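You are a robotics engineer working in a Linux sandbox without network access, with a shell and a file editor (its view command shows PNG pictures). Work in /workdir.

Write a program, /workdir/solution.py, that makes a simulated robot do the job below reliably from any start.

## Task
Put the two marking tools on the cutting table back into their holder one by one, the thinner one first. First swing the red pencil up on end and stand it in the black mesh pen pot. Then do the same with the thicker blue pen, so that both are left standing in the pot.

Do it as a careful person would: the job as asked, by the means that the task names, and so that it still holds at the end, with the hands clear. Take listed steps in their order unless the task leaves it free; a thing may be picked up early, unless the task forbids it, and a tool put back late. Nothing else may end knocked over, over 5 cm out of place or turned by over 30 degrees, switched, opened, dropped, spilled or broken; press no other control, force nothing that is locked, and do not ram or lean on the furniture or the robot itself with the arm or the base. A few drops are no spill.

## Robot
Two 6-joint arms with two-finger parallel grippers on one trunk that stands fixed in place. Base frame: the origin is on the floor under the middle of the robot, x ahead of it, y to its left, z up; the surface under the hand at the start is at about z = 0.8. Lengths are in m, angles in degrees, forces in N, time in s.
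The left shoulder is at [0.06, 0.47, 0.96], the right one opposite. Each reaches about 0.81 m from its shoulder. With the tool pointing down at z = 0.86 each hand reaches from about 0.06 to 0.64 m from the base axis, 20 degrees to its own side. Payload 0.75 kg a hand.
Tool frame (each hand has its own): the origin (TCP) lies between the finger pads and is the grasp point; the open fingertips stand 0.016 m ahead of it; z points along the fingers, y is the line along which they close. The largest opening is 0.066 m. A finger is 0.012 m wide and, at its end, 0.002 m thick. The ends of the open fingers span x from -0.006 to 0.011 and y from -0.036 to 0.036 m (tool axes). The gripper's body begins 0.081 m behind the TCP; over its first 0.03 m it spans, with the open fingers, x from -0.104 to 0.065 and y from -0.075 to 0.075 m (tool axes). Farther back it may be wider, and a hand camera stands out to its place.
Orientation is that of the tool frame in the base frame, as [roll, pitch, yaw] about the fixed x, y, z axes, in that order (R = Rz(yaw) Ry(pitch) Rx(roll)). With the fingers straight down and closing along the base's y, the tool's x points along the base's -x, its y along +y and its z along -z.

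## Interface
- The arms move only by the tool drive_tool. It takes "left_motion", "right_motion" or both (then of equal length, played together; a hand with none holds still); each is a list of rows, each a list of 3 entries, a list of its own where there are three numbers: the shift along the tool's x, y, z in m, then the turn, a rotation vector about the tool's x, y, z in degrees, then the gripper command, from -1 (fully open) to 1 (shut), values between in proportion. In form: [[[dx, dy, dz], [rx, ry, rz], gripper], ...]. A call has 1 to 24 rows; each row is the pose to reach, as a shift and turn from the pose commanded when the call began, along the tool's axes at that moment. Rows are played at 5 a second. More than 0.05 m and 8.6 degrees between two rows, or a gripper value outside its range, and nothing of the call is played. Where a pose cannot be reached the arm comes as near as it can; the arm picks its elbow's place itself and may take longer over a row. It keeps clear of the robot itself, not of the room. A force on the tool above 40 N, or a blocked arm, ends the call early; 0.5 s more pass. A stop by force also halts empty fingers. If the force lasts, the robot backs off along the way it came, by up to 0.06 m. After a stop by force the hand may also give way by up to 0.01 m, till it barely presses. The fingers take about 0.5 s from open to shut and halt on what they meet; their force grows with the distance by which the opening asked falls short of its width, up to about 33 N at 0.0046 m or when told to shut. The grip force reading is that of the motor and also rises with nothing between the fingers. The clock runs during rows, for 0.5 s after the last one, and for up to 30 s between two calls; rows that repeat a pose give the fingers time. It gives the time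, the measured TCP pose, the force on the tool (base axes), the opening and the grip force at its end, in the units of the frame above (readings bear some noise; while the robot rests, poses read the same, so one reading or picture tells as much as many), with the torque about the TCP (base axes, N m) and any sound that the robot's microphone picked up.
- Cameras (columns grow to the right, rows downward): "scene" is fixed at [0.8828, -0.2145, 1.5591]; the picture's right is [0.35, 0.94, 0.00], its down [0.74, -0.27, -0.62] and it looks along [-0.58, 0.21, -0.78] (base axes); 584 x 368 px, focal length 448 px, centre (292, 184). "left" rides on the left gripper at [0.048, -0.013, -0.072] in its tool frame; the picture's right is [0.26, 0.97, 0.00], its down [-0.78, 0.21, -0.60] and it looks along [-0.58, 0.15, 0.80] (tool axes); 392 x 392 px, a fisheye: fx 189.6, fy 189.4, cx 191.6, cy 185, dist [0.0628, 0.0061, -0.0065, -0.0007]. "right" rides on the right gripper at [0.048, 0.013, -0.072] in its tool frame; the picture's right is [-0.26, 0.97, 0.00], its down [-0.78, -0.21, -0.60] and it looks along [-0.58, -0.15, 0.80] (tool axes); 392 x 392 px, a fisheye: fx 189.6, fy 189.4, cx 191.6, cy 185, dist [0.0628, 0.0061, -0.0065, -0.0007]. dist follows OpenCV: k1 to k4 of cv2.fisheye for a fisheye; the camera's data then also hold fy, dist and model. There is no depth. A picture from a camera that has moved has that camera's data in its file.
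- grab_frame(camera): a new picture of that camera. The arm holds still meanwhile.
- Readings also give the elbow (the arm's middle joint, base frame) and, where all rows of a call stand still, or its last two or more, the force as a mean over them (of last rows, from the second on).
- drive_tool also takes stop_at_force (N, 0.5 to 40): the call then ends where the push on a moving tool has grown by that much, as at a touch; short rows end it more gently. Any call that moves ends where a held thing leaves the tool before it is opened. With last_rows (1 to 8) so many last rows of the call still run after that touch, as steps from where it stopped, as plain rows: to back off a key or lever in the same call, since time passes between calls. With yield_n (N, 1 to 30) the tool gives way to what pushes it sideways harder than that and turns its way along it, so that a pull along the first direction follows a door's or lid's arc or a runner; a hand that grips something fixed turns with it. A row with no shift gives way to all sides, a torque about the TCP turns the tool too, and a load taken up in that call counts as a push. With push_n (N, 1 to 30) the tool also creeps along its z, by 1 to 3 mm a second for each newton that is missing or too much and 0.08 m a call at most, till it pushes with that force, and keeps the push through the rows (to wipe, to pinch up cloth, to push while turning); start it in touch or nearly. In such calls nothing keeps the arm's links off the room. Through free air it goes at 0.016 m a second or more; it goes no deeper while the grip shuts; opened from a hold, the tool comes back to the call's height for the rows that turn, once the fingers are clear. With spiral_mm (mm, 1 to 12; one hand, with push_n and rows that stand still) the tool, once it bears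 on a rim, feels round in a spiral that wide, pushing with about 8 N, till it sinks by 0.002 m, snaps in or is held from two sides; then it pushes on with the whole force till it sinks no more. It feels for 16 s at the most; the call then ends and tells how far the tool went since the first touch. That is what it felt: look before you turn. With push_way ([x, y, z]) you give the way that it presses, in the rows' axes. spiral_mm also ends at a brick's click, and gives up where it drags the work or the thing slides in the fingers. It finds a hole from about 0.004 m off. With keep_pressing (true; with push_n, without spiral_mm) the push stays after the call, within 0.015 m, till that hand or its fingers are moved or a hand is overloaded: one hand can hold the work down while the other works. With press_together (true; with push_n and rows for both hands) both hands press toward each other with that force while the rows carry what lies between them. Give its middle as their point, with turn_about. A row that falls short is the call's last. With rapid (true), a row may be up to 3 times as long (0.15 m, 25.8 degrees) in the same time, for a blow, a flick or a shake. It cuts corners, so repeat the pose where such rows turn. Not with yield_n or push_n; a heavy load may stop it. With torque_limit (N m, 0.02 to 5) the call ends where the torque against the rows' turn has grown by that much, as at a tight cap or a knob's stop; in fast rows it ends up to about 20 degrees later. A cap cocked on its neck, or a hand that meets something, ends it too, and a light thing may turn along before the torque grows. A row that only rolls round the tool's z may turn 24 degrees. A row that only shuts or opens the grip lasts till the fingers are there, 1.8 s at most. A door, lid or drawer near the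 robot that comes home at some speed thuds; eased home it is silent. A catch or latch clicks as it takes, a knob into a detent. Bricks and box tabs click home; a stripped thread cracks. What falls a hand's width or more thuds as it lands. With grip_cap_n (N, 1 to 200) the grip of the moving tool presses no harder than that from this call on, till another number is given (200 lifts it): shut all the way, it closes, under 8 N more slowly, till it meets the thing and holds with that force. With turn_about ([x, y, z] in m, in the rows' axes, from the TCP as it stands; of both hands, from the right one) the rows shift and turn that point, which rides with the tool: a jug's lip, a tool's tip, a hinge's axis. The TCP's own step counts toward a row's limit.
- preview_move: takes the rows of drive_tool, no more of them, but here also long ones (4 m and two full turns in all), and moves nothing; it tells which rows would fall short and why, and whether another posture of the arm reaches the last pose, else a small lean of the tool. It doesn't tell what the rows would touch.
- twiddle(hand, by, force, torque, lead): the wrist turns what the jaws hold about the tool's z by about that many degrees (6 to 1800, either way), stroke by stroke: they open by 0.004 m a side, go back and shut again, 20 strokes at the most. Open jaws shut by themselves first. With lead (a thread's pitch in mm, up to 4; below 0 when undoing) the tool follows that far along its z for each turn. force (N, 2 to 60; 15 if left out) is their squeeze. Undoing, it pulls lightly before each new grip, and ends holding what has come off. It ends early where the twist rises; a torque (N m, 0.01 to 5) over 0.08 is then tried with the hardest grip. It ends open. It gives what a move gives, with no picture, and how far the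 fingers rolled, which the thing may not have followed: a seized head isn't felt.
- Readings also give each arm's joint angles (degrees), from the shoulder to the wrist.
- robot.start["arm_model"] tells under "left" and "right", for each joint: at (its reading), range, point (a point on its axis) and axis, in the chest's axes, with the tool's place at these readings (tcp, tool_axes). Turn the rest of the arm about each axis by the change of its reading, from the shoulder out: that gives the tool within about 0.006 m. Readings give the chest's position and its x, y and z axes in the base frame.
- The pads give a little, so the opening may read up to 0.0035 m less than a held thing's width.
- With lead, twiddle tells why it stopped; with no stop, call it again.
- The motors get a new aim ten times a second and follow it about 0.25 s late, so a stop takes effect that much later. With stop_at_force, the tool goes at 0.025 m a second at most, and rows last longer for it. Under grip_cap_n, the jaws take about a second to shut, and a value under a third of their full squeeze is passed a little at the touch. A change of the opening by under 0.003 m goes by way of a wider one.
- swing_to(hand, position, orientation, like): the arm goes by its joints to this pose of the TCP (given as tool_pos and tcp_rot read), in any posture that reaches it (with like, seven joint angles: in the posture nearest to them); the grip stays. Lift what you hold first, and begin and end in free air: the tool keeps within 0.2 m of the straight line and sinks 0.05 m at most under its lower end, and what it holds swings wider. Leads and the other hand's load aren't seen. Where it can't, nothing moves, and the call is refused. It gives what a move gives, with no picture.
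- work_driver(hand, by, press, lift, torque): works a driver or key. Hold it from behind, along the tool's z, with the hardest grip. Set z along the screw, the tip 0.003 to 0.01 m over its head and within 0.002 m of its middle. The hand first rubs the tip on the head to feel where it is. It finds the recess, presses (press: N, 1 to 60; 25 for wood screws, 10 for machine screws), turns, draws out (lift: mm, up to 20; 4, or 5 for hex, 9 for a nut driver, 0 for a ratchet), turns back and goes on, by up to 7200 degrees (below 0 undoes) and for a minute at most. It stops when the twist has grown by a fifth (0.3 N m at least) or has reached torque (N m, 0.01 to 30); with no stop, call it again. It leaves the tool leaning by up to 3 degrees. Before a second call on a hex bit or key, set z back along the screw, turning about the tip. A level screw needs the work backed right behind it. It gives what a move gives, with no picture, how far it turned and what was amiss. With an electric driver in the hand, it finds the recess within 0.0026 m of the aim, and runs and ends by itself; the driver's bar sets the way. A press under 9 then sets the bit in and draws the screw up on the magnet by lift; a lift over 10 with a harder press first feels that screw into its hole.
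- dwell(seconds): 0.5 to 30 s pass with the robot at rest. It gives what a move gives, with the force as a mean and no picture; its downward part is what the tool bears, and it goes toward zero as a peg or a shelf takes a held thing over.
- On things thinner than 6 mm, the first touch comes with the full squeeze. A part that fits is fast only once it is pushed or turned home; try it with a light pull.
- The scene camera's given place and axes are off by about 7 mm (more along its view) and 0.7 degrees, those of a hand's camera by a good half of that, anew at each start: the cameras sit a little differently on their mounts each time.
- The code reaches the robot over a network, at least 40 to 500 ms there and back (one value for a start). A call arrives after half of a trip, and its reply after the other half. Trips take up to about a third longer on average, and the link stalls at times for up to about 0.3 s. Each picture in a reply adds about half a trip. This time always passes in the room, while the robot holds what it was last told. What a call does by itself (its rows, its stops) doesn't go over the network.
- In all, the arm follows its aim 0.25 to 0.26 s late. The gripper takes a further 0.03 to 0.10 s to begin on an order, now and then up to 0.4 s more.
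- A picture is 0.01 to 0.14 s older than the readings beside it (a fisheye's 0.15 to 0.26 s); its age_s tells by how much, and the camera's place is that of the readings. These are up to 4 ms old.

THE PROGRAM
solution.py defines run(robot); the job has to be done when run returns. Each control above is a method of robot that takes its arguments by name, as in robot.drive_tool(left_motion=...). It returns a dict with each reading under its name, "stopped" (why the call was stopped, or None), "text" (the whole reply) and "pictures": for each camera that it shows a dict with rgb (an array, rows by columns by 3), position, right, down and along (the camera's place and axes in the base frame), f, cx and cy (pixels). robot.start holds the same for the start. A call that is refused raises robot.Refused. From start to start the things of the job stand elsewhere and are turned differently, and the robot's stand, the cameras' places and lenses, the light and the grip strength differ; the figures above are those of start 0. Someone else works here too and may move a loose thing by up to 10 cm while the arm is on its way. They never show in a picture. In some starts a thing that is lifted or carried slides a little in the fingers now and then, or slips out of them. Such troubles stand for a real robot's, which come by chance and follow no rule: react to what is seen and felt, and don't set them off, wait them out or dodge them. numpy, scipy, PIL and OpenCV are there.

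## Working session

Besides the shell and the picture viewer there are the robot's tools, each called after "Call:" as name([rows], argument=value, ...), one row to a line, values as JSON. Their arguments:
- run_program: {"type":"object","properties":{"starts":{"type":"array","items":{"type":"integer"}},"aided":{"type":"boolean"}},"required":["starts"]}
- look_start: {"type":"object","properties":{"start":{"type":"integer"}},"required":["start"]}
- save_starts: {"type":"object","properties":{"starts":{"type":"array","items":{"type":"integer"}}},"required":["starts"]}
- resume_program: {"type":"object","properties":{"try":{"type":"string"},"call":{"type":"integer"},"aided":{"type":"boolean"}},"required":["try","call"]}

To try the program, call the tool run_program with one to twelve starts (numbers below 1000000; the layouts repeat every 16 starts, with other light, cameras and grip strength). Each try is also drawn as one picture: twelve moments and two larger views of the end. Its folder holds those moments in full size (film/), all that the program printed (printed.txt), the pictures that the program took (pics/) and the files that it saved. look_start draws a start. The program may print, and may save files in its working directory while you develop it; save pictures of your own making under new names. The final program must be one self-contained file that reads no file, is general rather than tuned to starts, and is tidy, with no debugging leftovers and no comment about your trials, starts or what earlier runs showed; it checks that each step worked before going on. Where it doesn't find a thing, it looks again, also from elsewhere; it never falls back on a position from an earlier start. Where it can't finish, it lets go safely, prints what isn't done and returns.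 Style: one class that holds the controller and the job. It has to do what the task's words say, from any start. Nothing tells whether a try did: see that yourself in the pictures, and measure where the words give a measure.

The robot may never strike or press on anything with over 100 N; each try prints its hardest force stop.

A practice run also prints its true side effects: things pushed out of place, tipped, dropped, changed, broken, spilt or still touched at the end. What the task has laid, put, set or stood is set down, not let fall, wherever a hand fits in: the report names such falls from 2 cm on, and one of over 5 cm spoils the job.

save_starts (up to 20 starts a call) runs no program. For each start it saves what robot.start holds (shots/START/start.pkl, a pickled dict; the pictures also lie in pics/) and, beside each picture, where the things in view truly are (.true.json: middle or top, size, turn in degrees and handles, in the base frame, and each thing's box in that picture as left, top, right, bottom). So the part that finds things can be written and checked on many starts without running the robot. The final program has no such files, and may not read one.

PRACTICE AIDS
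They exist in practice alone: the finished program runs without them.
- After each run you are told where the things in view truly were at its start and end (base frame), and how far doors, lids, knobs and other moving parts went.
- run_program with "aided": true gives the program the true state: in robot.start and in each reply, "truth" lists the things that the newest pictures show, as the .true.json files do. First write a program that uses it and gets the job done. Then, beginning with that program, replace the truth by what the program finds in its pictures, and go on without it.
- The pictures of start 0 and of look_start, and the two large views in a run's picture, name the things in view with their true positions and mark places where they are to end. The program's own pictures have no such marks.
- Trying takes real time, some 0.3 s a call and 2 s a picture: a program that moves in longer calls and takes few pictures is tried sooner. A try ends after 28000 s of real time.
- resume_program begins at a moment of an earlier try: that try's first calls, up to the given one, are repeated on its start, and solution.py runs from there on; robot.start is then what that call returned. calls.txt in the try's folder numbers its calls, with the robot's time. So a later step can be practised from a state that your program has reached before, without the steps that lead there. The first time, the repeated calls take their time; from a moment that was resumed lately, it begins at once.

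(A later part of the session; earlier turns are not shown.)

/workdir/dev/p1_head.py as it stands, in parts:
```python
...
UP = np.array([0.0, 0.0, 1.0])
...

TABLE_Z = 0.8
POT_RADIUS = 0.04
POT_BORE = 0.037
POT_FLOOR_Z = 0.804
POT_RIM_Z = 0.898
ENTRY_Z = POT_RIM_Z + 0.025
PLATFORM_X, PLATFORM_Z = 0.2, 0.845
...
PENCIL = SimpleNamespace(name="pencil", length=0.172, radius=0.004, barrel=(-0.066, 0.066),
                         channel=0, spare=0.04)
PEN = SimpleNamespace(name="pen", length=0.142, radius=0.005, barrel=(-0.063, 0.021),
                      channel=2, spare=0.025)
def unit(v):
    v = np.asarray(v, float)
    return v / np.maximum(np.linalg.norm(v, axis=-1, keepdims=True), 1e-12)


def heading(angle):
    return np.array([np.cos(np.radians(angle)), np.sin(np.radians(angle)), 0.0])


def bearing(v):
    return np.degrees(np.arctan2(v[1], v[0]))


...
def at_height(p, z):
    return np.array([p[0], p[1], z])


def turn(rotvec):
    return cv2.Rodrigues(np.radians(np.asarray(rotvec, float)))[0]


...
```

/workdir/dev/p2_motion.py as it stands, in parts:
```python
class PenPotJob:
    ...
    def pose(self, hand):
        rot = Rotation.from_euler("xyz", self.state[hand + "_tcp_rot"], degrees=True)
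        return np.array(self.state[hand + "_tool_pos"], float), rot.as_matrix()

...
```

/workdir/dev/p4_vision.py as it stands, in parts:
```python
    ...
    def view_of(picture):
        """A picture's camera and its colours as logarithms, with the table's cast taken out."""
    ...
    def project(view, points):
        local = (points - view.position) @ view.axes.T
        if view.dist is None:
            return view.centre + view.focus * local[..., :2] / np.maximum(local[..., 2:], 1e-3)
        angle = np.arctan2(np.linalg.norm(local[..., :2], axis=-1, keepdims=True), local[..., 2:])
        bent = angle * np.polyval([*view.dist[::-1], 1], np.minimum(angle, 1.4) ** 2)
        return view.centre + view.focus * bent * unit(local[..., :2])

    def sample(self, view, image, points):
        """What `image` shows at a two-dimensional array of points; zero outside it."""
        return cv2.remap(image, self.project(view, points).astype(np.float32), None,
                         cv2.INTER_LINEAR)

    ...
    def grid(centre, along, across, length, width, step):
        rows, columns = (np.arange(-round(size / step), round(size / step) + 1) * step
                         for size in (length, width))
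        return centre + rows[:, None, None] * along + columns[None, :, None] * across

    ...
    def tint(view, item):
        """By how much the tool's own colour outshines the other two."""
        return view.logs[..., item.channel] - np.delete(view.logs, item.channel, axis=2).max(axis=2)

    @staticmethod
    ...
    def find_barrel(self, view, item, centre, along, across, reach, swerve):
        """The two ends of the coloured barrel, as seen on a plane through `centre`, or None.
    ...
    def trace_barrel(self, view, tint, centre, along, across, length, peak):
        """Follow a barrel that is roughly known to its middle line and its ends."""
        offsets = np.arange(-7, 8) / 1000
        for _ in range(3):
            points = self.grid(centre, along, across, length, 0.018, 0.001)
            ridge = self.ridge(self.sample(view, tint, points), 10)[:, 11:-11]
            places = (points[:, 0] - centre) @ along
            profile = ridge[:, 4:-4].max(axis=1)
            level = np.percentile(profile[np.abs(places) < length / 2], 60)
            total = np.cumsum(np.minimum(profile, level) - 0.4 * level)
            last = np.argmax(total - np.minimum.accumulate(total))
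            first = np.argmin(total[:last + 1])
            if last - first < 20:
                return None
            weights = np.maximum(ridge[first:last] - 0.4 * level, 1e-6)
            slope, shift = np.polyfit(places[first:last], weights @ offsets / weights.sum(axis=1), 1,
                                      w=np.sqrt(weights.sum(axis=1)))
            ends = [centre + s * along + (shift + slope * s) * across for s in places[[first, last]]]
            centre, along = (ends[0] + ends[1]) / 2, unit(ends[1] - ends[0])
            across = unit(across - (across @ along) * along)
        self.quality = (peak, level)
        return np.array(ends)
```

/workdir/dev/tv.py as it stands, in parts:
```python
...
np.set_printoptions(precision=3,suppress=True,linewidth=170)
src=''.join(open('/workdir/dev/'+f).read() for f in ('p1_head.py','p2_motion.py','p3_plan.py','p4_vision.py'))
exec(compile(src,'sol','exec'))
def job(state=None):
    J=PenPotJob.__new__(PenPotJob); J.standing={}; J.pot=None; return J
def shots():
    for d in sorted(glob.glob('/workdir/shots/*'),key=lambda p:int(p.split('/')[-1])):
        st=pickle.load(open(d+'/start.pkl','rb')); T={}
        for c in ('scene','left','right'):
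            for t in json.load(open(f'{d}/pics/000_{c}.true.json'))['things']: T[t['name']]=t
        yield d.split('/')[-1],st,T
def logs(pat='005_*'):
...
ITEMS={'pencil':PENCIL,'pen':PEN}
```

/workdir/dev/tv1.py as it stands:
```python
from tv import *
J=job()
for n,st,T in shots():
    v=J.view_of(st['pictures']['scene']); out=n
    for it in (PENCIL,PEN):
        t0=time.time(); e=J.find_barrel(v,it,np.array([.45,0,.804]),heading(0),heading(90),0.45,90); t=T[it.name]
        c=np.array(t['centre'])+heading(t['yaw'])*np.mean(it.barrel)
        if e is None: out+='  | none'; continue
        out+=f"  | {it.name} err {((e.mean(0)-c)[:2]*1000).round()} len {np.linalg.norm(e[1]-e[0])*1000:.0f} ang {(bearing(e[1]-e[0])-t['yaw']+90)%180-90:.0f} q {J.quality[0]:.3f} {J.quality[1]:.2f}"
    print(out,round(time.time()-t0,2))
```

```bash
cd /workdir/dev && cat >> p4_vision.py <<'E'

    def ring_scores(self, view, centre, reach, hollow):
        """Level places round `centre`, and how well a dark ring of the pot's size fits at each."""
        step, margin = 0.002, 26
        points = self.grid(centre, heading(0), heading(90), *[reach + margin * step] * 2, step)
        flat = self.sample(view, view.shade, points)
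        size = len(flat) - 2 * margin
        score = np.zeros((size, size))
        for angle in range(0, 360, 9):
            corners = [np.round(margin + radius / step * heading(angle)).astype(int)
                       for radius in (POT_RADIUS - 0.01, POT_RADIUS - 0.001, POT_RADIUS + 0.008)]
            inside, ring, outside = (flat[i:i + size, j:j + size] for i, j, _ in corners)
            contrast = np.clip(outside - ring, -0.4, 0.4) * (ring > 0)
            if hollow:
                contrast = np.minimum(contrast, np.clip(inside - ring, -0.4, 0.4) + 0.1)
            score += contrast / 16
        return points[margin:-margin, margin:-margin], score

    def find_pot(self, view, centre, reach):
        """Where the middles of the pot's base and rim seem to be, or None."""
        bases, base_score = self.ring_scores(view, at_height(centre, POT_FLOOR_Z), reach, False)
        rims, rim_score = self.ring_scores(view, at_height(centre, POT_RIM_Z - 0.002), reach, True)
        slack = 8
        score = base_score + ndimage.maximum_filter(rim_score, 2 * slack + 1)
        base = np.unravel_index(score.argmax(), score.shape)
        near = np.abs(bases - bases[base]).max(axis=2) < 0.0021 * slack
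        rim = np.unravel_index((rim_score * near).argmax(), score.shape)
        self.quality = (base_score[base], rim_score[rim])
        return bases[base], rims[rim]
E
cat > tv3.py <<'E'
from tv import *
J=job()
def one(label,pic,T,c,reach):
    v=J.view_of(pic); t0=time.time(); b,r=J.find_pot(v,c,reach); t=np.array(T['pen pot']['centre'])
    print(label,'base',((b-t)[:2]*1000).round(),'rim-base',((r-b)[:2]*1000).round(),'q',np.round(J.quality,2),round(time.time()-t0,2),'BAD' if np.linalg.norm((b-t)[:2])>.04 else '')
if sys.argv[1]=='s':
  for n,st,T in shots(): one(n,st['pictures']['scene'],T,np.array([.5,0,0]),0.3)
else:
  for e in logs():
    if e['role']==sys.argv[1] and e['tag'] in sys.argv[2].split(','): one(f"{e['run'][9:]} {e['item']} {e['tag']}",e['pic'],e['T'],np.array(e['T']['pen pot']['centre']),0.13)
E
python tv3.py s; python tv3.py obs above,down
```

```text
0 base [-6. 10.] rim-base [ 2. -4.] q [0.99 0.58] 0.04 
1 base [-11.  -1.] rim-base [2. 2.] q [0.97 0.62] 0.03 
2 base [-16.  -3.] rim-base [0. 0.] q [1.   0.31] 0.04 
3 base [ -5. -17.] rim-base [ 4. -4.] q [0.98 0.51] 0.04 
4 base [-5. 21.] rim-base [  6. -10.] q [1.   0.58] 0.04 
5 base [ 6. -4.] rim-base [2. 0.] q [0.96 0.61] 0.04 
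6 base [-8.  0.] rim-base [4. 0.] q [0.96 0.68] 0.04 
7 base [ 10. -13.] rim-base [ 4. -4.] q [1.   0.43] 0.03 
8 base [ 3. -9.] rim-base [2. 2.] q [0.95 0.77] 0.04 
9 base [-11.   7.] rim-base [2. 2.] q [1.   0.59] 0.04 
10 base [-16.   6.] rim-base [0. 0.] q [0.99 0.79] 0.04 
11 base [13.  1.] rim-base [-2.  0.] q [0.98 0.66] 0.04 
12 base [1. 1.] rim-base [2. 2.] q [1.   0.51] 0.04 
13 base [11.  2.] rim-base [2. 2.] q [0.96 0.77] 0.04 
14 base [-9.  0.] rim-base [2. 2.] q [0.92 0.2 ] 0.04 
15 base [ -2. -14.] rim-base [0. 0.] q [1.  0.9] 0.04 
16 base [ 4. -8.] rim-base [0. 0.] q [0.99 0.81] 0.04 
17 base [ 11. -11.] rim-base [-2.  0.] q [0.96 0.46] 0.04 
18 base [ 12. -17.] rim-base [ 2. -2.] q [1.   0.65] 0.04 
19 base [  5. -15.] rim-base [4. 4.] q [0.99 0.48] 0.03 
20 base [-15. -11.] rim-base [4. 4.] q [1.   0.75] 0.04 
21 base [-4.  6.] rim-base [4. 4.] q [1. 1.] 0.03 
22 base [-2.  6.] rim-base [ 2. -2.] q [0.91 0.79] 0.04 
23 base [6. 3.] rim-base [-2.  4.] q [1.   0.89] 0.04 
24 base [-7. -9.] rim-base [0. 4.] q [0.98 0.86] 0.04 
25 base [-15.  13.] rim-base [6. 0.] q [0.99 0.41] 0.04 
26 base [6. 8.] rim-base [0. 0.] q [0.98 0.7 ] 0.04 
27 base [-3. 11.] rim-base [4. 0.] q [1.   0.69] 0.04 
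28 base [-13.   5.] rim-base [ 2. -2.] q [1.   0.64] 0.04 
29 base [ 1. 10.] rim-base [ 0. -2.] q [1.   0.87] 0.04 
30 base [-5.  0.] rim-base [ 2. -2.] q [0.99 0.46] 0.04 
31 base [-10.  10.] rim-base [ 2. -2.] q [0.99 0.28] 0.04 
32 base [6. 4.] rim-base [0. 0.] q [0.94 0.67] 0.04 
33 base [7. 1.] rim-base [ 4. -2.] q [0.98 0.67] 0.04 
34 base [0. 9.] rim-base [-2. -2.] q [1.   0.75] 0.04 
35 base [  1. -11.] rim-base [0. 0.] q [1.   0.54] 0.03 
0 pencil above base [ 6. 18.] rim-base [ 0. -4.] q [1.   0.62] 0.02 
0 pencil down base [ 6. 18.] rim-base [ 0. -4.] q [1.   0.53] 0.01 
0 pen above base [ 10. -18.] rim-base [-4.  6.] q [1.   0.66] 0.01 
0 pen down base [ 12. -14.] rim-base [-6.  2.] q [0.95 0.38] 0.01 
1 pen above base [-2. 28.] rim-base [-4.  6.] q [0.97 0.56] 0.01 
1 pen down base [-2. 28.] rim-base [-4.  4.] q [0.95 0.29] 0.01 
10 pencil above base [2. 8.] rim-base [ 0. -4.] q [1.   0.55] 0.02 
10 pencil down base [4. 8.] rim-base [-4. -6.] q [0.98 0.54] 0.01 
10 pen above base [4. 6.] rim-base [-6.  4.] q [0.98 0.59] 0.01 
10 pen down base [4. 6.] rim-base [-6.  4.] q [0.92 0.44] 0.01 
11 pencil above base [ 6. 22.] rim-base [ 0. -2.] q [1.  0.6] 0.01 
13 pencil above base [ -4. -16.] rim-base [ 0. -2.] q [0.99 0.5 ] 0.01 
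13 pencil down base [ -4. -16.] rim-base [0. 0.] q [0.98 0.41] 0.01 
13 pen above base [2. 4.] rim-base [-2.  2.] q [0.99 0.58] 0.01 
13 pen down base [2. 4.] rim-base [-2.  2.] q [0.99 0.1 ] 0.01 
14 pencil above base [  6. -10.] rim-base [-4. -4.] q [1.   0.58] 0.01 
14 pencil down base [  6. -10.] rim-base [-4. -4.] q [0.98 0.51] 0.01 
15 pencil above base [  4. -30.] rim-base [-4. -2.] q [0.93 0.48] 0.01 
15 pencil down base [  2. -30.] rim-base [-2. -6.] q [0.93 0.35] 0.01 
15 pen above base [6. 0.] rim-base [-4.  0.] q [0.94 0.69] 0.01 
15 pen down base [ 8. -2.] rim-base [-6.  2.] q [0.94 0.5 ] 0.01 
2 pencil above base [12.  8.] rim-base [-6. -6.] q [0.99 0.4 ] 0.01 
2 pencil down base [10.  4.] rim-base [-2.  0.] q [0.99 0.53] 0.01 
2 pen above base [  8. -18.] rim-base [-2.  6.] q [1.   0.71] 0.01 
2 pen down base [  8. -18.] rim-base [-2.  8.] q [0.99 0.33] 0.01 
3 pencil above base [-12.  -8.] rim-base [ 2. -6.] q [0.99 0.56] 0.02 
4 pencil above base [ 18. -20.] rim-base [-8. -4.] q [0.98 0.6 ] 0.01 
4 pencil down base [ 18. -20.] rim-base [-6. -4.] q [0.95 0.53] 0.01 
4 pen above base [ -6. -26.] rim-base [4. 8.] q [0.99 0.45] 0.01 
4 pen down base [ -4. -22.] rim-base [4. 8.] q [0.94 0.23] 0.01 
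7 pencil above base [ 2. 30.] rim-base [ 0. -6.] q [0.99 0.49] 0.01 
7 pencil down base [ 2. 28.] rim-base [ 0. -4.] q [0.98 0.34] 0.01 
7 pen above base [ -4. -16.] rim-base [2. 6.] q [1.   0.34] 0.01 
7 pen down base [ -2. -18.] rim-base [-2. 10.] q [0.96 0.24] 0.01 
```

```bash
cd /workdir/dev && python - <<'E'
s=open('p4_vision.py').read()
s=s.replace("""        return points[margin:-margin, margin:-margin], score
""","""        return points[margin:-margin, margin:-margin], cv2.GaussianBlur(score, (0, 0), 1)
""").replace("at_height(centre, POT_FLOOR_Z), reach, False","at_height(centre, POT_RINGS[0]), reach, False").replace("at_height(centre, POT_RIM_Z - 0.002), reach, True","at_height(centre, POT_RINGS[1]), reach, True")
s=s.replace("return bases[base], rims[rim]","return np.array([bases[base], rims[rim]])").replace("slack = 8","slack = 6")
s+='''
    def align(self, view, rings):
        """The view with its camera nudged so that the `rings` it sees fall on the pot."""
        pixels = self.project(view, rings)
        model = np.array([at_height(self.pot, z) for z in POT_RINGS])

        def nudged(x):
            return SimpleNamespace(**{**vars(view), "position": view.position + x[:3],
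                                      "axes": view.axes @ turn(x[3:])})

        def misfit(x):
            return np.r_[(self.project(nudged(x), model) - pixels).ravel(), x[:3] / 0.015, x[3:] / 3]

        return nudged(least_squares(misfit, np.zeros(6)).x)

    def find_held(self, view, item, grip):
        """Sight lines to the upper and lower end of the held tool's barrel, or None."""
        pos, rot = self.pose(grip.hand)
        down = rot @ grip.axis
        middle = pos + grip.drift + rot @ grip.foot - (grip.bare + np.ptp(item.barrel) / 2) * down
        ends = self.find_barrel(view, item, middle, down,
                                unit(np.cross(down, middle - view.position)), 0.06, 42)
        return None if ends is None else (view.position, unit(ends - view.position))

    def fit_held(self, item, grip, sightings):
        """Work out how the tool sits in the fingers and how far the hand is from its readings."""
        pos, rot = self.pose(grip.hand)
        sideways = np.cross(grip.axis, [0, 1, 0])

        def held(x):
            axis = turn(x[3] * np.array([0, 1, 0]) + x[4] * sideways) @ grip.axis
            return axis, grip.pinch + (np.linalg.norm(grip.foot - grip.pinch) + x[5]) * axis

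        def misfit(x):
            axis, foot = held(x)
            end = pos + x[:3] + rot @ (foot - grip.bare * axis)
            errors = [x[:3] / [0.012, 0.012, 0.005], x[3:] / [10, 2.5, 0.006]]
            for eye, rays in sightings:
                across = unit(np.cross(rays, rot @ axis))
                errors += [across @ (end - eye) / 0.002,
                           [np.cross(rays[1], across[1]) @ (end - eye) / 0.003]]
            return np.concatenate(errors)

        fit = least_squares(misfit, np.zeros(6), x_scale="jac")
        return fit.cost, fit.x, *held(fit.x)
'''
open('p4_vision.py','w').write(s)
s=open('p1_head.py').read()
s=s.replace("ENTRY_Z =","POT_RINGS = (0.806, 0.896)\nENTRY_Z =")
open('p1_head.py','w').write(s)
E
cat > tv4.py <<'E'
from tv import *
J=job(); cur={}; tip={}
for e in logs():
    if e['tag']=='hover3': tip[e['run'],e['item']]=heading(e['T'][e['item']]['yaw'])@e['extra']['foot_way']>0
    if e['tag'] not in('above','half') or e['role']=='own': continue
    it=ITEMS[e['item']]; J.state=e['state']; g=SimpleNamespace(**e['extra']); g.drift=np.zeros(3)
    g.bare=it.length/2-(it.barrel[1] if tip[e['run'],it.name] else -it.barrel[0])
    tp=np.array(e['T']['pen pot']['centre']); J.pot=at_height(tp,TABLE_Z)
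    v=J.view_of(e['pic']); r=J.find_pot(v,J.pot,.13); qp=J.quality; v=J.align(v,r); s=J.find_held(v,it,g); cur[e['role']]=(s,J.quality,qp)
    if e['role']=='scene':
        p,R=J.pose(g.hand); tc=np.array(e['T'][it.name]['centre']); out=f"{e['run'][9:]:3} {it.name:6} {e['tag']:5} prior {((p+R@(g.foot-g.axis*it.length/2)-tc)*1000).round()}"
        for use in (['obs'],['obs','scene']):
            S=[cur[k][0] for k in use if cur[k][0] is not None]
            c,x,ax,ft=J.fit_held(it,g,S); out+=f" | {len(S)} {((p+x[:3]+R@(ft-ax*it.length/2)-tc)*1000).round()} c{c:.1f} piv{x[3]:.0f} sl{x[5]*1000:.0f}"
        print(out,'q',*[np.round([*cur[k][1],*cur[k][2]],2) for k in cur])
E
python tv4.py | sed 's/  */ /g'
```

```text
0 pencil above prior [ -8. -12. 2.] | 1 [-4. -5. 6.] c0.4 piv2 sl-2 | 2 [-1. 0. 0.] c0.9 piv2 sl1 q [0.15 0.71 0.97 0.48] [0.15 0.71 0.97 0.49]
0 pencil half prior [-10. -12. 1.] | 1 [-2. -3. 5.] c0.8 piv2 sl-2 | 2 [-0. 0. 1.] c1.0 piv1 sl-0 q [0.15 0.83 0.97 0.47] [0.15 0.67 0.96 0.49]
0 pen above prior [-5. 2. -6.] | 1 [-1. -2. -4.] c0.1 piv-2 sl-1 | 2 [-2. 2. -3.] c0.4 piv-2 sl-2 q [0.15 0.47 0.99 0.46] [0.15 0.51 0.95 0.37]
0 pen half prior [-4. 2. -6.] | 1 [ 1. 0. -5.] c0.1 piv-2 sl-0 | 2 [ 0. 2. -4.] c0.2 piv-2 sl-1 q [0.15 0.45 0.96 0.51] [0.15 0.5 0.94 0.38]
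1 pen above prior [-6. 3. -7.] | 1 [ 2. -8. -1.] c1.1 piv-0 sl-4 | 2 [-1. -1. 2.] c1.9 piv-0 sl-6 q [0.15 0.66 0.91 0.45] [0.15 0.46 0.9 0.66]
1 pen half prior [-7. 3. -8.] | 1 [ 2. -6. -4.] c0.9 piv-1 sl-3 | 2 [-1. 2. 1.] c1.9 piv0 sl-5 q [0.15 0.37 0.88 0.34] [0.15 0.46 0.91 0.7 ]
10 pencil above prior [-1. -4. 3.] | 1 [ -6. -10. 0.] c0.3 piv1 sl2 | 2 [-1. 0. -8.] c2.3 piv1 sl6 q [0.15 0.94 0.98 0.44] [0.15 0.93 0.97 0.66]
10 pencil half prior [-2. -5. 4.] | 1 [ -7. -12. 1.] c0.3 piv1 sl1 | 2 [-0. -1. -9.] c3.0 piv1 sl8 q [0.15 0.64 0.97 0.45] [0.15 0.69 0.97 0.66]
10 pen above prior [-2. -3. 2.] | 1 [ 0. -4. 3.] c0.0 piv-0 sl-1 | 2 [-1. -0. 3.] c1.1 piv2 sl-0 q [0.15 0.62 0.92 0.44] [0.15 0.43 0.95 0.54]
10 pen half prior [-3. -3. 1.] | 1 [-0. -3. 1.] c0.0 piv-1 sl-0 | 2 [-1. -1. 2.] c0.7 piv1 sl-1 q [0.15 0.41 0.92 0.43] [0.15 0.37 0.95 0.53]
11 pencil above prior [ -1. 2. -89.] | 1 [ 27. 53. -42.] c34.6 piv0 sl-27 | 2 [ 2. -2. -10.] c58.7 piv1 sl-47 q [0.14 1.02 0.98 0.5 ] [0.13 0.82 0.89 0.48]
11 pencil half prior [ -0. 3. -90.] | 1 [ 20. 43. -77.] c9.3 piv-0 sl-8 | 2 [ -1. -2. -16.] c56.0 piv0 sl-44 q [0.15 0.69 0.93 0.29] [0.12 0.65 0.86 0.3 ]
13 pencil above prior [-5. -7. 1.] | 1 [-6. -2. 3.] c0.2 piv-3 sl-1 | 2 [-2. 0. -5.] c4.0 piv-3 sl4 q [0.15 0.65 0.94 0.39] [0.15 0.79 0.9 0.56]
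13 pencil half prior [-6. -7. 0.] | 1 [-2. -6. 1.] c0.0 piv-2 sl-0 | 2 [ 1. 1. -8.] c1.1 piv-2 sl5 q [0.15 0.5 0.94 0.39] [0.15 0.78 0.87 0.59]
13 pen above prior [11. -4. -6.] | 1 [ 4. -3. -8.] c0.3 piv-2 sl1 | 2 [ 3. -2. -6.] c1.4 piv-0 sl0 q [0.13 0.77 0.95 0.46] [0.15 0.45 0.86 0.45]
13 pen half prior [12. -4. -3.] | 1 [ 2. 0. -6.] c0.5 piv-0 sl2 | 2 [ 2. 0. -5.] c1.2 piv0 sl1 q [0.14 0.4 0.92 0.46] [0.15 0.44 0.84 0.53]
14 pencil above prior [-4. -5. 3.] | 1 [ 1. -1. 5.] c0.2 piv-0 sl-1 | 2 [ 18. 49. -26.] c94.9 piv-2 sl19 q [0.15 0.87 0.95 0.47] [0.06 0.14 0.6 0.05]
14 pencil half prior [-4. -5. 2.] | 1 [-0. -0. 4.] c0.2 piv-2 sl-1 | 2 [ 0. 1. -24.] c32.9 piv-4 sl16 q [0.15 0.71 0.95 0.47] [0.09 0.15 0.47 0.08]
15 pencil above prior [-21. -1. 2.] | 1 [-3. 1. 7.] c2.1 piv-19 sl-2 | 2 [-2. 1. 6.] c2.8 piv-20 sl-1 q [0.15 0.79 0.83 0.38] [0.15 1.19 0.87 0.69]
15 pencil half prior [-22. -3. 1.] | 1 [-1. -1. 5.] c2.1 piv-18 sl-1 | 2 [-1. 0. 5.] c2.7 piv-19 sl-1 q [0.15 0.91 0.83 0.34] [0.15 1.17 0.87 0.69]
15 pen above prior [-12. 3. -12.] | 1 [ 0. -3. -6.] c1.4 piv-1 sl-3 | 2 [-1. -1. -3.] c1.5 piv-3 sl-5 q [0.15 0.68 0.89 0.58] [0.15 0.57 0.87 0.54]
15 pen half prior [-14. 3. -10.] | 1 [ 0. -2. -7.] c1.3 piv-0 sl-2 | 2 [-1. -0. -4.] c1.4 piv-3 sl-4 q [0.15 0.51 0.9 0.4 ] [0.15 0.57 0.87 0.55]
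2 pencil above prior [-1. -2. -1.] | 1 [ 7. 10. 7.] c1.4 piv1 sl-4 | 2 [ 2. 4. 11.] c2.7 piv1 sl-7 q [0.15 0.83 0.96 0.29] [0.15 0.75 0.96 0.28]
2 pencil half prior [-2. -2. -1.] | 1 [1. 3. 1.] c0.2 piv0 sl-1 | 2 [-1. -1. 5.] c0.4 piv0 sl-4 q [0.15 0.71 0.96 0.31] [0.15 0.59 0.93 0.09]
2 pen above prior [-5. 7. -2.] | 1 [0. 4. 1.] c0.2 piv1 sl-2 | 2 [1. 3. 0.] c0.4 piv1 sl-1 q [0.14 0.65 0.98 0.56] [0.15 0.46 0.88 0.26]
2 pen half prior [-6. 7. -4.] | 1 [ 1. 3. -1.] c0.3 piv1 sl-2 | 2 [ 1. 3. -1.] c0.5 piv0 sl-1 q [0.15 0.41 0.97 0.53] [0.15 0.43 0.84 0.18]
3 pencil above prior [ -0. -1. -88.] | 1 [ 22. 53. -43.] c32.5 piv1 sl-26 | 2 [ 5. 1. -16.] c50.4 piv2 sl-43 q [0.13 0.91 0.93 0.45] [0.14 1.12 0.96 0.51]
3 pencil half prior [ -1. 1. -88.] | 1 [ 17. 45. -72.] c11.1 piv1 sl-9 | 2 [ 0. 3. -29.] c38.6 piv2 sl-35 q [0.14 0.81 0.89 0.15] [0.15 0.87 0.92 0.26]
4 pencil above prior [ 2. 10. -6.] | 1 [ 3. 13. -5.] c0.1 piv-2 sl-1 | 2 [-1. 3. 1.] c1.8 piv-3 sl-4 q [0.15 0.79 0.89 0.44] [0.15 0.8 0.97 0.56]
4 pencil half prior [ 2. 13. -4.] | 1 [ 2. 12. -4.] c0.0 piv-3 sl0 | 2 [-2. 3. 3.] c1.9 piv-3 sl-4 q [0.15 0.84 0.9 0.41] [0.15 0.72 0.97 0.57]
4 pen above prior [-8. 16. 6.] | 1 [-2. 13. 7.] c0.4 piv4 sl-1 | 2 [-0. 5. 1.] c3.5 piv2 sl3 q [0.15 0.48 0.95 0.34] [0.15 0.33 0.95 0.47]
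4 pen half prior [-8. 17. 6.] | 1 [-3. 12. 8.] c0.3 piv3 sl-1 | 2 [-1. 5. -0.] c2.1 piv2 sl3 q [0.15 0.46 0.94 0.3 ] [0.15 0.36 0.95 0.51]
7 pencil above prior [-2. 4. -0.] | 1 [-0. 5. 0.] c0.1 piv-4 sl-0 | 2 [-2. 2. 2.] c0.6 piv-4 sl-2 q [0.15 0.73 0.98 0.38] [0.15 0.96 0.93 0.33]
7 pencil half prior [-1. 4. 0.] | 1 [-1. -1. -1.] c0.2 piv-4 sl1 | 2 [-0. 0. -1.] c0.3 piv-4 sl1 q [0.15 0.73 0.97 0.39] [0.15 0.82 0.9 0.32]
7 pen above prior [ 9. -12. 6.] | 1 [-2. -1. 2.] c0.9 piv-3 sl2 | 2 [-2. -1. 1.] c1.0 piv-2 sl3 q [0.15 0.46 0.98 0.24] [0.15 0.4 0.93 0.24]
7 pen half prior [ 9. -14. 5.] | 1 [-1. 0. 0.] c1.3 piv-2 sl3 | 2 [-0. -1. -1.] c1.3 piv-2 sl4 q [0.15 0.43 0.94 0.4 ] [0.15 0.38 0.91 0.22]
```

```bash
cd /workdir/dev && cat > tv5.py <<'E'
import tv
from tv import *
E_=[e for e in logs() if e['run'][9:] not in('3','11')]
def ev(reps):
    s=tv.src
    for a,b in reps:
        assert a in s,a
        s=s.replace(a,b)
    ns={}; exec(s,ns); J=ns['PenPotJob'].__new__(ns['PenPotJob']); J.standing={}
    cur={}; tip={}; R1=[];R2=[]
    for e in E_:
        if e['tag']=='hover3': tip[e['run'],e['item']]=heading(e['T'][e['item']]['yaw'])@e['extra']['foot_way']>0
        if e['tag'] not in('above','half') or e['role']=='own': continue
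        it=ITEMS[e['item']]; J.state=e['state']; g=SimpleNamespace(**e['extra']); g.drift=np.zeros(3)
        g.bare=it.length/2-(it.barrel[1] if tip[e['run'],it.name] else -it.barrel[0])
        J.pot=at_height(e['T']['pen pot']['centre'],TABLE_Z)
        v=J.view_of(e['pic']); r=J.find_pot(v,J.pot,.13); ok=J.quality[0]>.75; v=J.align(v,r); cur[e['role']]=J.find_held(v,it,g) if ok else None
        if e['role']=='scene':
            p,R=J.pose(g.hand); tc=np.array(e['T'][it.name]['centre'])
            for use,RR in ((['obs'],R1),(['obs','scene'],R2)):
                c,x,ax,ft=J.fit_held(it,g,[cur[k] for k in use if cur[k] is not None]); RR.append((p+x[:3]+R@(ft-ax*it.length/2)-tc)*1000)
    print(reps,*[f"\n    mean {np.mean(r,0).round(1)} rms {np.sqrt((np.array(r)**2).mean(0)).round(1)} max {np.abs(r).max(0).round()}" for r in (R1,R2)])
ev([])
h=("level) - 0.4 * level","level) - 0.55 * level")
ev([h])
ev([h,("(0.806, 0.896)","(0.803, 0.896)")])
ev([h,("(0.806, 0.896)","(0.809, 0.896)")])
ev([h,("@ (end - eye) / 0.003]","@ (end - eye) / 0.005]")])
ev([h,("2.5, 0.006]","2.5, 0.004]"),("0.012, 0.005]","0.012, 0.004]")])
ev([h,("pixels).ravel(), x","pixels).ravel() / 2, x")])
E
python tv5.py
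```

```text
[] 
    mean [-0.4  0.1  0.5] rms [2.9 6.4 4.4] max [ 7. 13.  8.] 
    mean [-0.5  0.8 -0.2] rms [1.3 2.  4.4] max [ 3.  5. 11.]
[('level) - 0.4 * level', 'level) - 0.55 * level')] 
    mean [0.5 1.4 1.6] rms [ 4.1 10.   5.1] max [16. 40. 10.] 
    mean [-0.5  0.8  2.2] rms [1.4 2.1 6.7] max [ 3.  5. 23.]
[('level) - 0.4 * level', 'level) - 0.55 * level'), ('(0.806, 0.896)', '(0.803, 0.896)')] 
    mean [0.6 1.4 1.6] rms [ 4.  10.1  5. ] max [15. 41. 10.] 
    mean [-0.4  0.8  2.1] rms [1.3 2.  6.6] max [ 3.  5. 22.]
[('level) - 0.4 * level', 'level) - 0.55 * level'), ('(0.806, 0.896)', '(0.809, 0.896)')] 
    mean [0.5 1.4 1.6] rms [ 3.8 10.   5.1] max [14. 41. 10.] 
    mean [-0.5  0.9  2.4] rms [1.4 2.3 6.6] max [ 3.  5. 22.]
[('level) - 0.4 * level', 'level) - 0.55 * level'), ('@ (end - eye) / 0.003]', '@ (end - eye) / 0.005]')] 
    mean [0.3 1.2 1.3] rms [3.8 9.2 4.8] max [14. 36.  8.] 
    mean [-0.6  0.7  1.7] rms [1.5 2.  5.4] max [ 4.  5. 17.]
[('level) - 0.4 * level', 'level) - 0.55 * level'), ('2.5, 0.006]', '2.5, 0.004]'), ('0.012, 0.005]', '0.012, 0.004]')] 
    mean [0.9 1.7 0.7] rms [ 4.7 11.1  4.4] max [18. 45.  8.] 
    mean [-0.5  0.9  1.8] rms [1.4 2.2 5.8] max [ 3.  5. 19.]
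[('level) - 0.4 * level', 'level) - 0.55 * level'), ('pixels).ravel(), x', 'pixels).ravel() / 2, x')] 
    mean [0.2 1.3 1.4] rms [3.9 9.9 5. ] max [14. 40. 10.] 
    mean [-0.8  0.6  1.8] rms [1.6 2.1 6.5] max [ 3.  5. 21.]
```

```bash
cd /workdir/dev && python - <<'E'
s=open('tv5.py').read()
s=s[:s.index('ev([])')]+'''
for k in (0.25,0.33): ev([("level) - 0.4 * level",f"level) - {k} * level")])
h=("level) - 0.4 * level","level) - 0.33 * level")
g=("@ (end - eye) / 0.003]","@ (end - eye) / 0.005]")
ev([h,g])
ev([h,g,("2.5, 0.006]","2.5, 0.004]"),("0.012, 0.005]","0.012, 0.004]")])
ev([h,g,('x_scale="jac"','x_scale="jac", loss="soft_l1", f_scale=1.5')])
ev([h,g,("self.sample(view, tint, points), 10)","self.sample(view, tint, points), 8)")])
'''
open('tv5.py','w').write(s)
E
python tv5.py
```

```text
[('level) - 0.4 * level', 'level) - 0.25 * level')] 
    mean [-1.4 -0.7 -0.5] rms [3.4 8.  4.8] max [ 9. 17. 12.] 
    mean [-0.6  0.2 -2.9] rms [1.7 3.6 5.9] max [ 6. 17. 14.]
[('level) - 0.4 * level', 'level) - 0.33 * level')] 
    mean [-0.8  0.   0.1] rms [2.8 6.2 4.4] max [ 7. 13.  9.] 
    mean [-0.5  0.7 -1.2] rms [1.3 1.9 4.4] max [ 3.  5. 11.]
[('level) - 0.4 * level', 'level) - 0.33 * level'), ('@ (end - eye) / 0.003]', '@ (end - eye) / 0.005]')] 
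    mean [-0.9  0.   0. ] rms [2.8 6.2 4.4] max [ 7. 14.  9.] 
    mean [-0.6  0.6 -1.1] rms [1.4 2.  3.8] max [4. 5. 8.]
[('level) - 0.4 * level', 'level) - 0.33 * level'), ('@ (end - eye) / 0.003]', '@ (end - eye) / 0.005]'), ('2.5, 0.006]', '2.5, 0.004]'), ('0.012, 0.005]', '0.012, 0.004]')] 
    mean [-0.8  0.  -0.3] rms [2.8 6.2 4.4] max [ 7. 13. 10.] 
    mean [-0.6  0.6 -1. ] rms [1.4 2.  3.6] max [4. 5. 9.]
[('level) - 0.4 * level', 'level) - 0.33 * level'), ('@ (end - eye) / 0.003]', '@ (end - eye) / 0.005]'), ('x_scale="jac"', 'x_scale="jac", loss="soft_l1", f_scale=1.5')] 
    mean [-0.9  0.  -0. ] rms [2.8 6.2 4.4] max [ 7. 14.  9.] 
    mean [-0.6  0.6 -1.1] rms [1.4 2.  3.8] max [4. 5. 8.]
[('level) - 0.4 * level', 'level) - 0.33 * level'), ('@ (end - eye) / 0.003]', '@ (end - eye) / 0.005]'), ('self.sample(view, tint, points), 10)', 'self.sample(view, tint, points), 8)')] 
    mean [-0.8  0.2  0.1] rms [2.9 6.3 4.5] max [ 7. 14.  9.] 
    mean [-0.6  0.7 -0.9] rms [1.4 2.  4. ] max [4. 5. 8.]
```

```bash
cd /workdir/dev && sed -i 's/level) - 0.4 \* level/level) - 0.35 * level/; s/@ (end - eye) \/ 0.003\]/@ (end - eye) \/ 0.005]/; s/2.5, 0.006\]/2.5, 0.005]/; s/0.012, 0.005\]/0.012, 0.004]/' p4_vision.py && cat >> p4_vision.py <<'E'

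    def find_standing(self, views, item):
        """Points along the tool as it stands in the pot, taken from the pot's place, or None."""
        spots = self.grid(0 * UP, heading(0), heading(90), 0.035, 0.035, 0.005).reshape(-1, 3)
        spots = spots[np.linalg.norm(spots, axis=1) < POT_BORE - 0.002]
        feet = np.repeat(spots, len(spots), axis=0) + (POT_FLOOR_Z - TABLE_Z) * UP
        ups = unit(np.tile(spots, (len(spots), 1)) + (POT_RIM_Z - TABLE_Z) * UP - feet)
        heights = np.linspace(0.02, item.length - 0.015, 14)[:, None]
        points = self.pot + feet[:, None] + heights * ups[:, None]
        scores = []
        for view in views:
            tint = self.tint(view, item)
            flank = 0.01 * unit(np.cross(ups[:, None], points - view.position))
            on, left, right = (self.sample(view, tint, points + k * flank) for k in (0, 1, -1))
            scores.append(np.clip(on - np.maximum(left, right), -0.1, 0.4).mean(axis=1))
        best = np.argmax(np.sum(scores, axis=0))
        self.quality = [s[best] for s in scores]
        return feet[best] + np.outer(np.linspace(0, item.length, 40), ups[best])
E
cat > tv6.py <<'E'
from tv import *
J=job(); cur={}
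for e in logs():
    if e['tag'] not in('bg','released'): continue
    it=ITEMS[e['item']]; J.pot=at_height(e['T']['pen pot']['centre'],TABLE_Z)
    v=J.view_of(e['pic']); r=J.find_pot(v,J.pot,.13); cur[e['role']]=(J.align(v,r),np.round(J.quality,2))
    if e['role']=='scene':
        t0=time.time(); V=[cur[k][0] for k in ('obs','scene') if cur[k][1][0]>.75]; P=J.find_standing(V,it); t=e['T'][it.name]
        print(e['run'][9:],it.name,e['tag'],np.round(J.quality,2),'err',((P.mean(0)+J.pot-t['centre'])*1000).round(),'way',round(bearing(P[-1]-P[0])),'yaw',t['yaw'],'top',round(P[-1,2]+.8,3),t['foot_top_z'][1],round(time.time()-t0,1),cur['obs'][1],cur['scene'][1])
    if e['role']=='own': print('      own pot',cur['own'][1])
E
python tv6.py
```

```text
0 pencil bg [0.02 0.  ] err [  75. -158.  -71.] way -22 yaw 148.0 top 0.969 0.964 0.3 [0.97 0.46] [0.96 0.52]
0 pencil released [0.36 0.27] err [0. 0. 0.] way 0 yaw 4.0 top 0.949 0.949 0.2 [0.96 0.5 ] [0.95 0.52]
      own pot [0.46 0.33]
0 pen bg [ 0.11 -0.02] err [  1. 269. -94.] way 140 yaw 155.0 top 0.935 0.97 0.2 [0.96 0.41] [0.94 0.45]
0 pen released [ 0.4  -0.02] err [-5.  6.  3.] way 107 yaw -15.0 top 0.928 0.926 0.2 [0.95 0.41] [0.84 0.37]
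      own pot [0.47 0.18]
1 pen bg [-0.02  0.03] err [ 85.  93. -94.] way 20 yaw 173.0 top 0.925 0.963 0.2 [0.91 0.33] [0.89 0.39]
1 pen released [0.13 0.37] err [-7. -1. -5.] way 27 yaw 66.0 top 0.926 0.938 0.2 [0.88 0.2 ] [0.92 0.48]
      own pot [0.42 0.16]
10 pencil bg [ 0.04 -0.01] err [ 150. -313.  -83.] way -125 yaw 145.0 top 0.948 0.966 0.2 [0.98 0.44] [0.96 0.65]
10 pencil released [0.32 0.38] err [ 0. -1. -0.] way 23 yaw -149.0 top 0.945 0.948 0.2 [0.96 0.4 ] [0.95 0.61]
      own pot [0.48 0.3 ]
10 pen bg [ 0.04 -0.  ] err [-31. 104. -93.] way 175 yaw 162.0 top 0.926 0.966 0.2 [0.95 0.46] [0.9  0.49]
10 pen released [0.3  0.03] err [-14.   9.   5.] way 49 yaw 18.0 top 0.931 0.925 0.2 [0.88 0.39] [0.91 0.52]
      own pot [0.43 0.54]
11 pencil bg [-0.01  0.03] err [  97. -215.  -81.] way 63 yaw 57.0 top 0.952 0.966 0.2 [0.98 0.5 ] [0.89 0.49]
12 pencil bg [0.01] err [   3. -237.  -84.] way 63 yaw 45.0 top 0.952 0.968 0.1 [0.52 0.04] [0.89 0.64]
13 pencil bg [0.02 0.  ] err [ 144. -290.  -76.] way 32 yaw 93.0 top 0.958 0.966 0.2 [0.94 0.45] [0.9  0.58]
13 pencil released [0.36 0.1 ] err [1. 2. 0.] way 27 yaw -160.0 top 0.944 0.947 0.2 [0.93 0.46] [0.86 0.57]
      own pot [0.45 0.28]
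13 pen bg [ 0.14 -0.04] err [177. 204. -96.] way 127 yaw 124.0 top 0.929 0.969 0.2 [0.96 0.5 ] [0.86 0.55]
13 pen released [0.31 0.28] err [ 6. -3.  2.] way 0 yaw 169.0 top 0.929 0.929 0.2 [0.96 0.41] [0.87 0.39]
      own pot [0.47 0.3 ]
14 pencil bg [0.   0.04] err [ 220. -137.  -79.] way -14 yaw 38.0 top 0.962 0.967 0.2 [0.95 0.5 ] [0.79 0.49]
14 pencil released [0.4] err [-13. -17.   8.] way -97 yaw 30.0 top 0.962 0.948 0.1 [0.95 0.47] [0.67 0.06]
      own pot [0.48 0.44]
15 pencil bg [0.04 0.  ] err [ -39. -223.  -70.] way -128 yaw 77.0 top 0.951 0.978 0.2 [0.84 0.36] [0.87 0.73]
15 pencil released [0.33 0.35] err [ 1. -2.  1.] way 119 yaw 121.0 top 0.947 0.947 0.2 [0.81 0.35] [0.88 0.65]
      own pot [0.64 0.25]
15 pen bg [-0.02  0.07] err [ -4. 118. -95.] way -5 yaw 162.0 top 0.924 0.965 0.2 [0.9  0.59] [0.87 0.61]
15 pen released [0.26 0.27] err [-1. -2.  2.] way 135 yaw -31.0 top 0.926 0.927 0.2 [0.92 0.53] [0.85 0.55]
      own pot [0.33 0.  ]
2 pencil bg [ 0.04 -0.  ] err [145.  -2. -75.] way -27 yaw 96.0 top 0.966 0.964 0.2 [0.97 0.39] [0.96 0.27]
2 pencil released [0.36 0.4 ] err [-1.  0.  0.] way -5 yaw -5.0 top 0.949 0.949 0.2 [0.95 0.43] [0.93 0.07]
      own pot [0.54 0.26]
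2 pen bg [ 0.11 -0.04] err [ 58. 224. -93.] way 148 yaw -20.0 top 0.931 0.966 0.2 [0.96 0.4 ] [0.87 0.15]
2 pen released [0.18 0.26] err [-3.  1.  1.] way 72 yaw -152.0 top 0.939 0.938 0.2 [0.91 0.41] [0.84 0.26]
      own pot [0.51 0.34]
3 pencil bg [-0.01  0.04] err [-107. -172.  -84.] way -38 yaw -98.0 top 0.951 0.968 0.2 [0.93 0.44] [0.96 0.49]
4 pencil bg [ 0.05 -0.01] err [ 181. -186.  -80.] way -121 yaw -15.0 top 0.95 0.963 0.2 [0.89 0.47] [0.98 0.57]
4 pencil released [0.36 0.37] err [1. 4. 0.] way -5 yaw 1.0 top 0.949 0.95 0.2 [0.88 0.41] [0.97 0.54]
      own pot [0.56 0.11]
4 pen bg [ 0.07 -0.01] err [-39. 219. -88.] way 140 yaw 127.0 top 0.935 0.965 0.2 [0.94 0.45] [0.95 0.57]
4 pen released [ 0.4  -0.01] err [-5.  6.  0.] way 104 yaw -13.0 top 0.923 0.925 0.2 [0.93 0.36] [0.94 0.54]
      own pot [0.53 0.31]
7 pencil bg [0.   0.02] err [  68. -202.  -79.] way -45 yaw 151.0 top 0.961 0.969 0.2 [0.98 0.41] [0.93 0.35]
7 pencil released [0.37 0.38] err [-1.  0.  1.] way 31 yaw 33.0 top 0.95 0.948 0.2 [0.97 0.41] [0.93 0.27]
      own pot [0.48 0.46]
7 pen bg [-0.01  0.07] err [-14.  94. -87.] way -72 yaw 163.0 top 0.944 0.97 0.2 [0.97 0.38] [0.93 0.19]
7 pen released [ 0.37 -0.01] err [ 4. -4. -1.] way 104 yaw 23.0 top 0.923 0.927 0.2 [0.93 0.29] [0.87 0.21]
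      own pot [0.49 0.26]
```

```bash
cd /workdir/dev && python - <<'E'
s=open('p4_vision.py').read()
s=s.replace("""        return view.logs[..., item.channel] - np.delete(view.logs, item.channel, axis=2).max(axis=2)
""","""        others = np.delete(view.logs, item.channel, axis=2).max(axis=2)
        return np.maximum(view.logs[..., item.channel] - others, 0)
""")
s=s.replace("""        heights = np.linspace(0.02""","""        feet, ups = feet[ups[:, 2] < 0.97], ups[ups[:, 2] < 0.97]
        heights = np.linspace(0.02""").replace("best = np.argmax(np.sum(scores, axis=0))","best = np.argmax(np.sum(scores, axis=0) - 0.4 * ups[:, 2])")
s+='''
    def find_brush(self, view):
        """Points on the wooden things that lie on the table."""
        points = self.grid(at_height(TABLE_MIDDLE, TABLE_Z + 0.03), heading(0), heading(90), 0.3, 0.6, 0.004)
        red, green, blue = np.moveaxis(self.sample(view, view.logs, points), 2, 0)
        wood = ndimage.binary_opening(np.minimum(red - green, green - blue) > 0.15, np.ones((5, 5)))
        top = points[::2, ::2][wood[::2, ::2]]
        return np.vstack([top, top - 0.02 * UP])
'''
open('p4_vision.py','w').write(s)
s=open('p1_head.py').read()
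s=s.replace("TABLE_Z = 0.8\n","TABLE_Z = 0.8\nTABLE_MIDDLE = np.array([0.48, 0.0, TABLE_Z])\n")
open('p1_head.py','w').write(s)
E
cat > tv7.py <<'E'
from tv import *
J=job(); ims=[]
for n,st,T in shots():
    v=J.view_of(st['pictures']['scene']); P=J.find_brush(v); im=st['pictures']['scene']['rgb'][...,::-1].copy()
    for u in J.project(v,P[:len(P)//2]) if len(P) else []: cv2.circle(im,tuple(int(x) for x in u),1,(0,255,0),-1)
    ims.append(cv2.resize(im,None,fx=.5,fy=.5,interpolation=cv2.INTER_AREA))
cv2.imwrite('/tmp/a.png',np.vstack([np.hstack(ims[i:i+6]) for i in range(0,36,6)]))
for e in logs():
    if e['tag']=='end':
        v=J.view_of(e['pic']); o=e['run']
        for it in (PENCIL,PEN):
            J.quality=None; ends=J.find_barrel(v,it,np.array([.45,0,.804]),heading(0),heading(90),0.45,90); o+=f" | {None if ends is None else (ends.mean(0).round(2),round(np.linalg.norm(ends[1]-ends[0]),3),np.round(J.quality,2))} {e['T'][it.name]['centre']}"
        print(o)
E
python tv7.py; python tv6.py | grep -v own | cut -c1-110; python tv1.py | awk '{print}' | cut -c1-150 | sort -k12 | head -0; sed -i 's/^for k in (0.25.*//; /^h=/,$d' tv5.py; echo 'ev([])' >> tv5.py; python tv5.py
```

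```text
005_start0 | (array([0.69, 0.08, 0.8 ]), np.float64(0.108), array([0.09, 0.23])) [0.546, 0.015, 0.876] | None [0.54, 0.029, 0.863]
005_start1 | (array([ 0.31, -0.04,  0.8 ]), np.float64(0.14), array([0.15, 0.83])) [0.313, -0.047, 0.804] | (array([ 0.52, -0.08,  0.8 ]), np.float64(0.044), array([0.06, 0.16])) [0.56, -0.064, 0.87]
005_start10 | (array([ 0.53, -0.07,  0.8 ]), np.float64(0.093), array([0.1 , 0.35])) [0.594, -0.098, 0.875] | (array([ 0.52, -0.08,  0.8 ]), np.float64(0.036), array([0.06, 0.13])) [0.582, -0.09, 0.863]
005_start13 | (array([ 0.7 , -0.22,  0.8 ]), np.float64(0.105), array([0.08, 0.2 ])) [0.571, -0.018, 0.875] | (array([ 0.56, -0.04,  0.8 ]), np.float64(0.047), array([0.08, 0.24])) [0.562, -0.001, 0.865]
005_start14 | (array([ 0.61, -0.01,  0.8 ]), np.float64(0.208), array([0.15, 0.58])) [0.535, 0.038, 0.875] | (array([ 0.54, -0.19,  0.8 ]), np.float64(0.086), array([0.15, 0.29])) [0.544, -0.211, 0.805]
005_start15 | (array([ 0.37, -0.09,  0.8 ]), np.float64(0.199), array([0.15, 1.12])) [0.463, -0.045, 0.876] | (array([ 0.39, -0.08,  0.8 ]), np.float64(0.13), array([0.15, 0.51])) [0.48, -0.037, 0.863]
005_start2 | (array([0.56, 0.03, 0.8 ]), np.float64(0.104), array([0.13, 0.76])) [0.572, 0.067, 0.876] | (array([0.56, 0.02, 0.8 ]), np.float64(0.044), array([0.07, 0.15])) [0.576, 0.053, 0.87]
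005_start4 | (array([0.5 , 0.05, 0.8 ]), np.float64(0.108), array([0.12, 0.36])) [0.543, -0.024, 0.877] | None [0.535, -0.011, 0.863]
005_start7 | (array([0.54, 0.  , 0.8 ]), np.float64(0.105), array([0.14, 0.71])) [0.555, -0.024, 0.876] | (array([ 0.52, -0.02,  0.8 ]), np.float64(0.054), array([0.1 , 0.37])) [0.542, -0.019, 0.864]
0 pencil bg [-0.    0.01] err [  72. -178.  -83.] way -45 yaw 148.0 top 0.946 0.964 0.1 [0.97 0.46] [0.96 0.52
0 pencil released [0.36 0.27] err [0. 0. 0.] way 0 yaw 4.0 top 0.949 0.949 0.1 [0.96 0.5 ] [0.95 0.52]
0 pen bg [0. 0.] err [  29.  259. -102.] way -27 yaw 155.0 top 0.92 0.97 0.1 [0.96 0.41] [0.94 0.45]
0 pen released [ 0.4  -0.01] err [-3.  3.  1.] way 110 yaw -15.0 top 0.925 0.926 0.1 [0.95 0.41] [0.84 0.37]
1 pen bg [-0.  0.] err [ 78.  78. -96.] way -63 yaw 173.0 top 0.92 0.963 0.1 [0.91 0.33] [0.89 0.39]
1 pen released [0.14 0.37] err [-7. -1. -5.] way 27 yaw 66.0 top 0.926 0.938 0.1 [0.88 0.2 ] [0.92 0.48]
10 pencil bg [ 0.04 -0.  ] err [ 152. -313.  -84.] way -129 yaw 145.0 top 0.946 0.966 0.1 [0.98 0.44] [0.96 0.
10 pencil released [0.32 0.38] err [ 0. -1. -0.] way 23 yaw -149.0 top 0.945 0.948 0.1 [0.96 0.4 ] [0.95 0.61]
10 pen bg [ 0.01 -0.  ] err [-23. 129. -95.] way 135 yaw 162.0 top 0.922 0.966 0.1 [0.95 0.46] [0.9  0.49]
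10 pen released [0.29 0.03] err [-14.   9.   5.] way 49 yaw 18.0 top 0.931 0.925 0.1 [0.88 0.39] [0.91 0.52]
11 pencil bg [ 0.02 -0.  ] err [  73. -239.  -84.] way -113 yaw 57.0 top 0.945 0.966 0.1 [0.98 0.5 ] [0.89 0.4
12 pencil bg [0.] err [  -3. -267.  -87.] way -122 yaw 45.0 top 0.945 0.968 0.1 [0.52 0.04] [0.89 0.64]
13 pencil bg [ 0.03 -0.01] err [ 123. -317.  -81.] way -119 yaw 93.0 top 0.947 0.966 0.1 [0.94 0.45] [0.9  0.5
13 pencil released [0.36 0.1 ] err [1. 2. 0.] way 27 yaw -160.0 top 0.944 0.947 0.1 [0.93 0.46] [0.86 0.57]
13 pen bg [0. 0.] err [ 195.  204. -101.] way 63 yaw 124.0 top 0.92 0.969 0.1 [0.96 0.5 ] [0.86 0.55]
13 pen released [0.28 0.23] err [ 6. -3.  2.] way 0 yaw 169.0 top 0.929 0.929 0.1 [0.96 0.41] [0.87 0.39]
14 pencil bg [0.02 0.01] err [ 187. -139.  -87.] way -113 yaw 38.0 top 0.945 0.967 0.2 [0.95 0.5 ] [0.79 0.49]
14 pencil released [0.4] err [-19. -24.   0.] way -108 yaw 30.0 top 0.947 0.948 0.2 [0.95 0.47] [0.67 0.06]
15 pencil bg [0.04 0.  ] err [ -33. -226.  -71.] way -110 yaw 77.0 top 0.95 0.978 0.2 [0.84 0.36] [0.87 0.73]
15 pencil released [0.33 0.35] err [ 1. -2.  1.] way 119 yaw 121.0 top 0.947 0.947 0.1 [0.81 0.35] [0.88 0.65]
15 pen bg [ 0. -0.] err [-15.  99. -97.] way -117 yaw 162.0 top 0.92 0.965 0.1 [0.9  0.59] [0.87 0.61]
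15 pen released [0.39 0.14] err [-6. -8.  1.] way 114 yaw -31.0 top 0.923 0.927 0.1 [0.92 0.53] [0.85 0.55]
2 pencil bg [ 0.01 -0.  ] err [134.   7. -85.] way -23 yaw 96.0 top 0.945 0.964 0.1 [0.97 0.39] [0.96 0.27]
2 pencil released [0.36 0.4 ] err [-1.  0.  0.] way -5 yaw -5.0 top 0.949 0.949 0.1 [0.95 0.43] [0.93 0.07]
2 pen bg [0. 0.] err [ 82. 214. -98.] way -27 yaw -20.0 top 0.92 0.966 0.1 [0.96 0.4 ] [0.87 0.15]
2 pen released [0.18 0.24] err [-3.  1.  1.] way 72 yaw -152.0 top 0.939 0.938 0.2 [0.91 0.41] [0.84 0.26]
3 pencil bg [-0.01  0.04] err [-107. -172.  -84.] way -38 yaw -98.0 top 0.951 0.968 0.3 [0.93 0.44] [0.96 0.49
4 pencil bg [ 0.07 -0.02] err [ 174. -183.  -82.] way -108 yaw -15.0 top 0.947 0.963 0.2 [0.89 0.47] [0.98 0.5
4 pencil released [0.36 0.37] err [1. 4. 0.] way -5 yaw 1.0 top 0.949 0.95 0.2 [0.88 0.41] [0.97 0.54]
4 pen bg [-0.  0.] err [-25. 215. -96.] way 153 yaw 127.0 top 0.92 0.965 0.2 [0.94 0.45] [0.95 0.57]
4 pen released [ 0.4 -0. ] err [-4.  6. -0.] way 108 yaw -13.0 top 0.922 0.925 0.1 [0.93 0.36] [0.94 0.54]
7 pencil bg [ 0.02 -0.01] err [  49. -217.  -86.] way -113 yaw 151.0 top 0.945 0.969 0.2 [0.98 0.41] [0.93 0.3
7 pencil released [0.37 0.38] err [-1.  0.  1.] way 31 yaw 33.0 top 0.95 0.948 0.3 [0.97 0.41] [0.93 0.27]
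7 pen bg [0. 0.] err [  4. 117. -99.] way -27 yaw 163.0 top 0.92 0.97 0.1 [0.97 0.38] [0.93 0.19]
7 pen released [0.36 0.02] err [ 4. -4. -1.] way 104 yaw 23.0 top 0.923 0.927 0.1 [0.93 0.29] [0.87 0.21]
[] 
    mean [-0.5 -0.2 -0. ] rms [2.9 6.2 4.3] max [ 7. 13.  8.] 
    mean [-0.5  0.6 -0.6] rms [1.4 1.9 3.4] max [4. 5. 7.]
```

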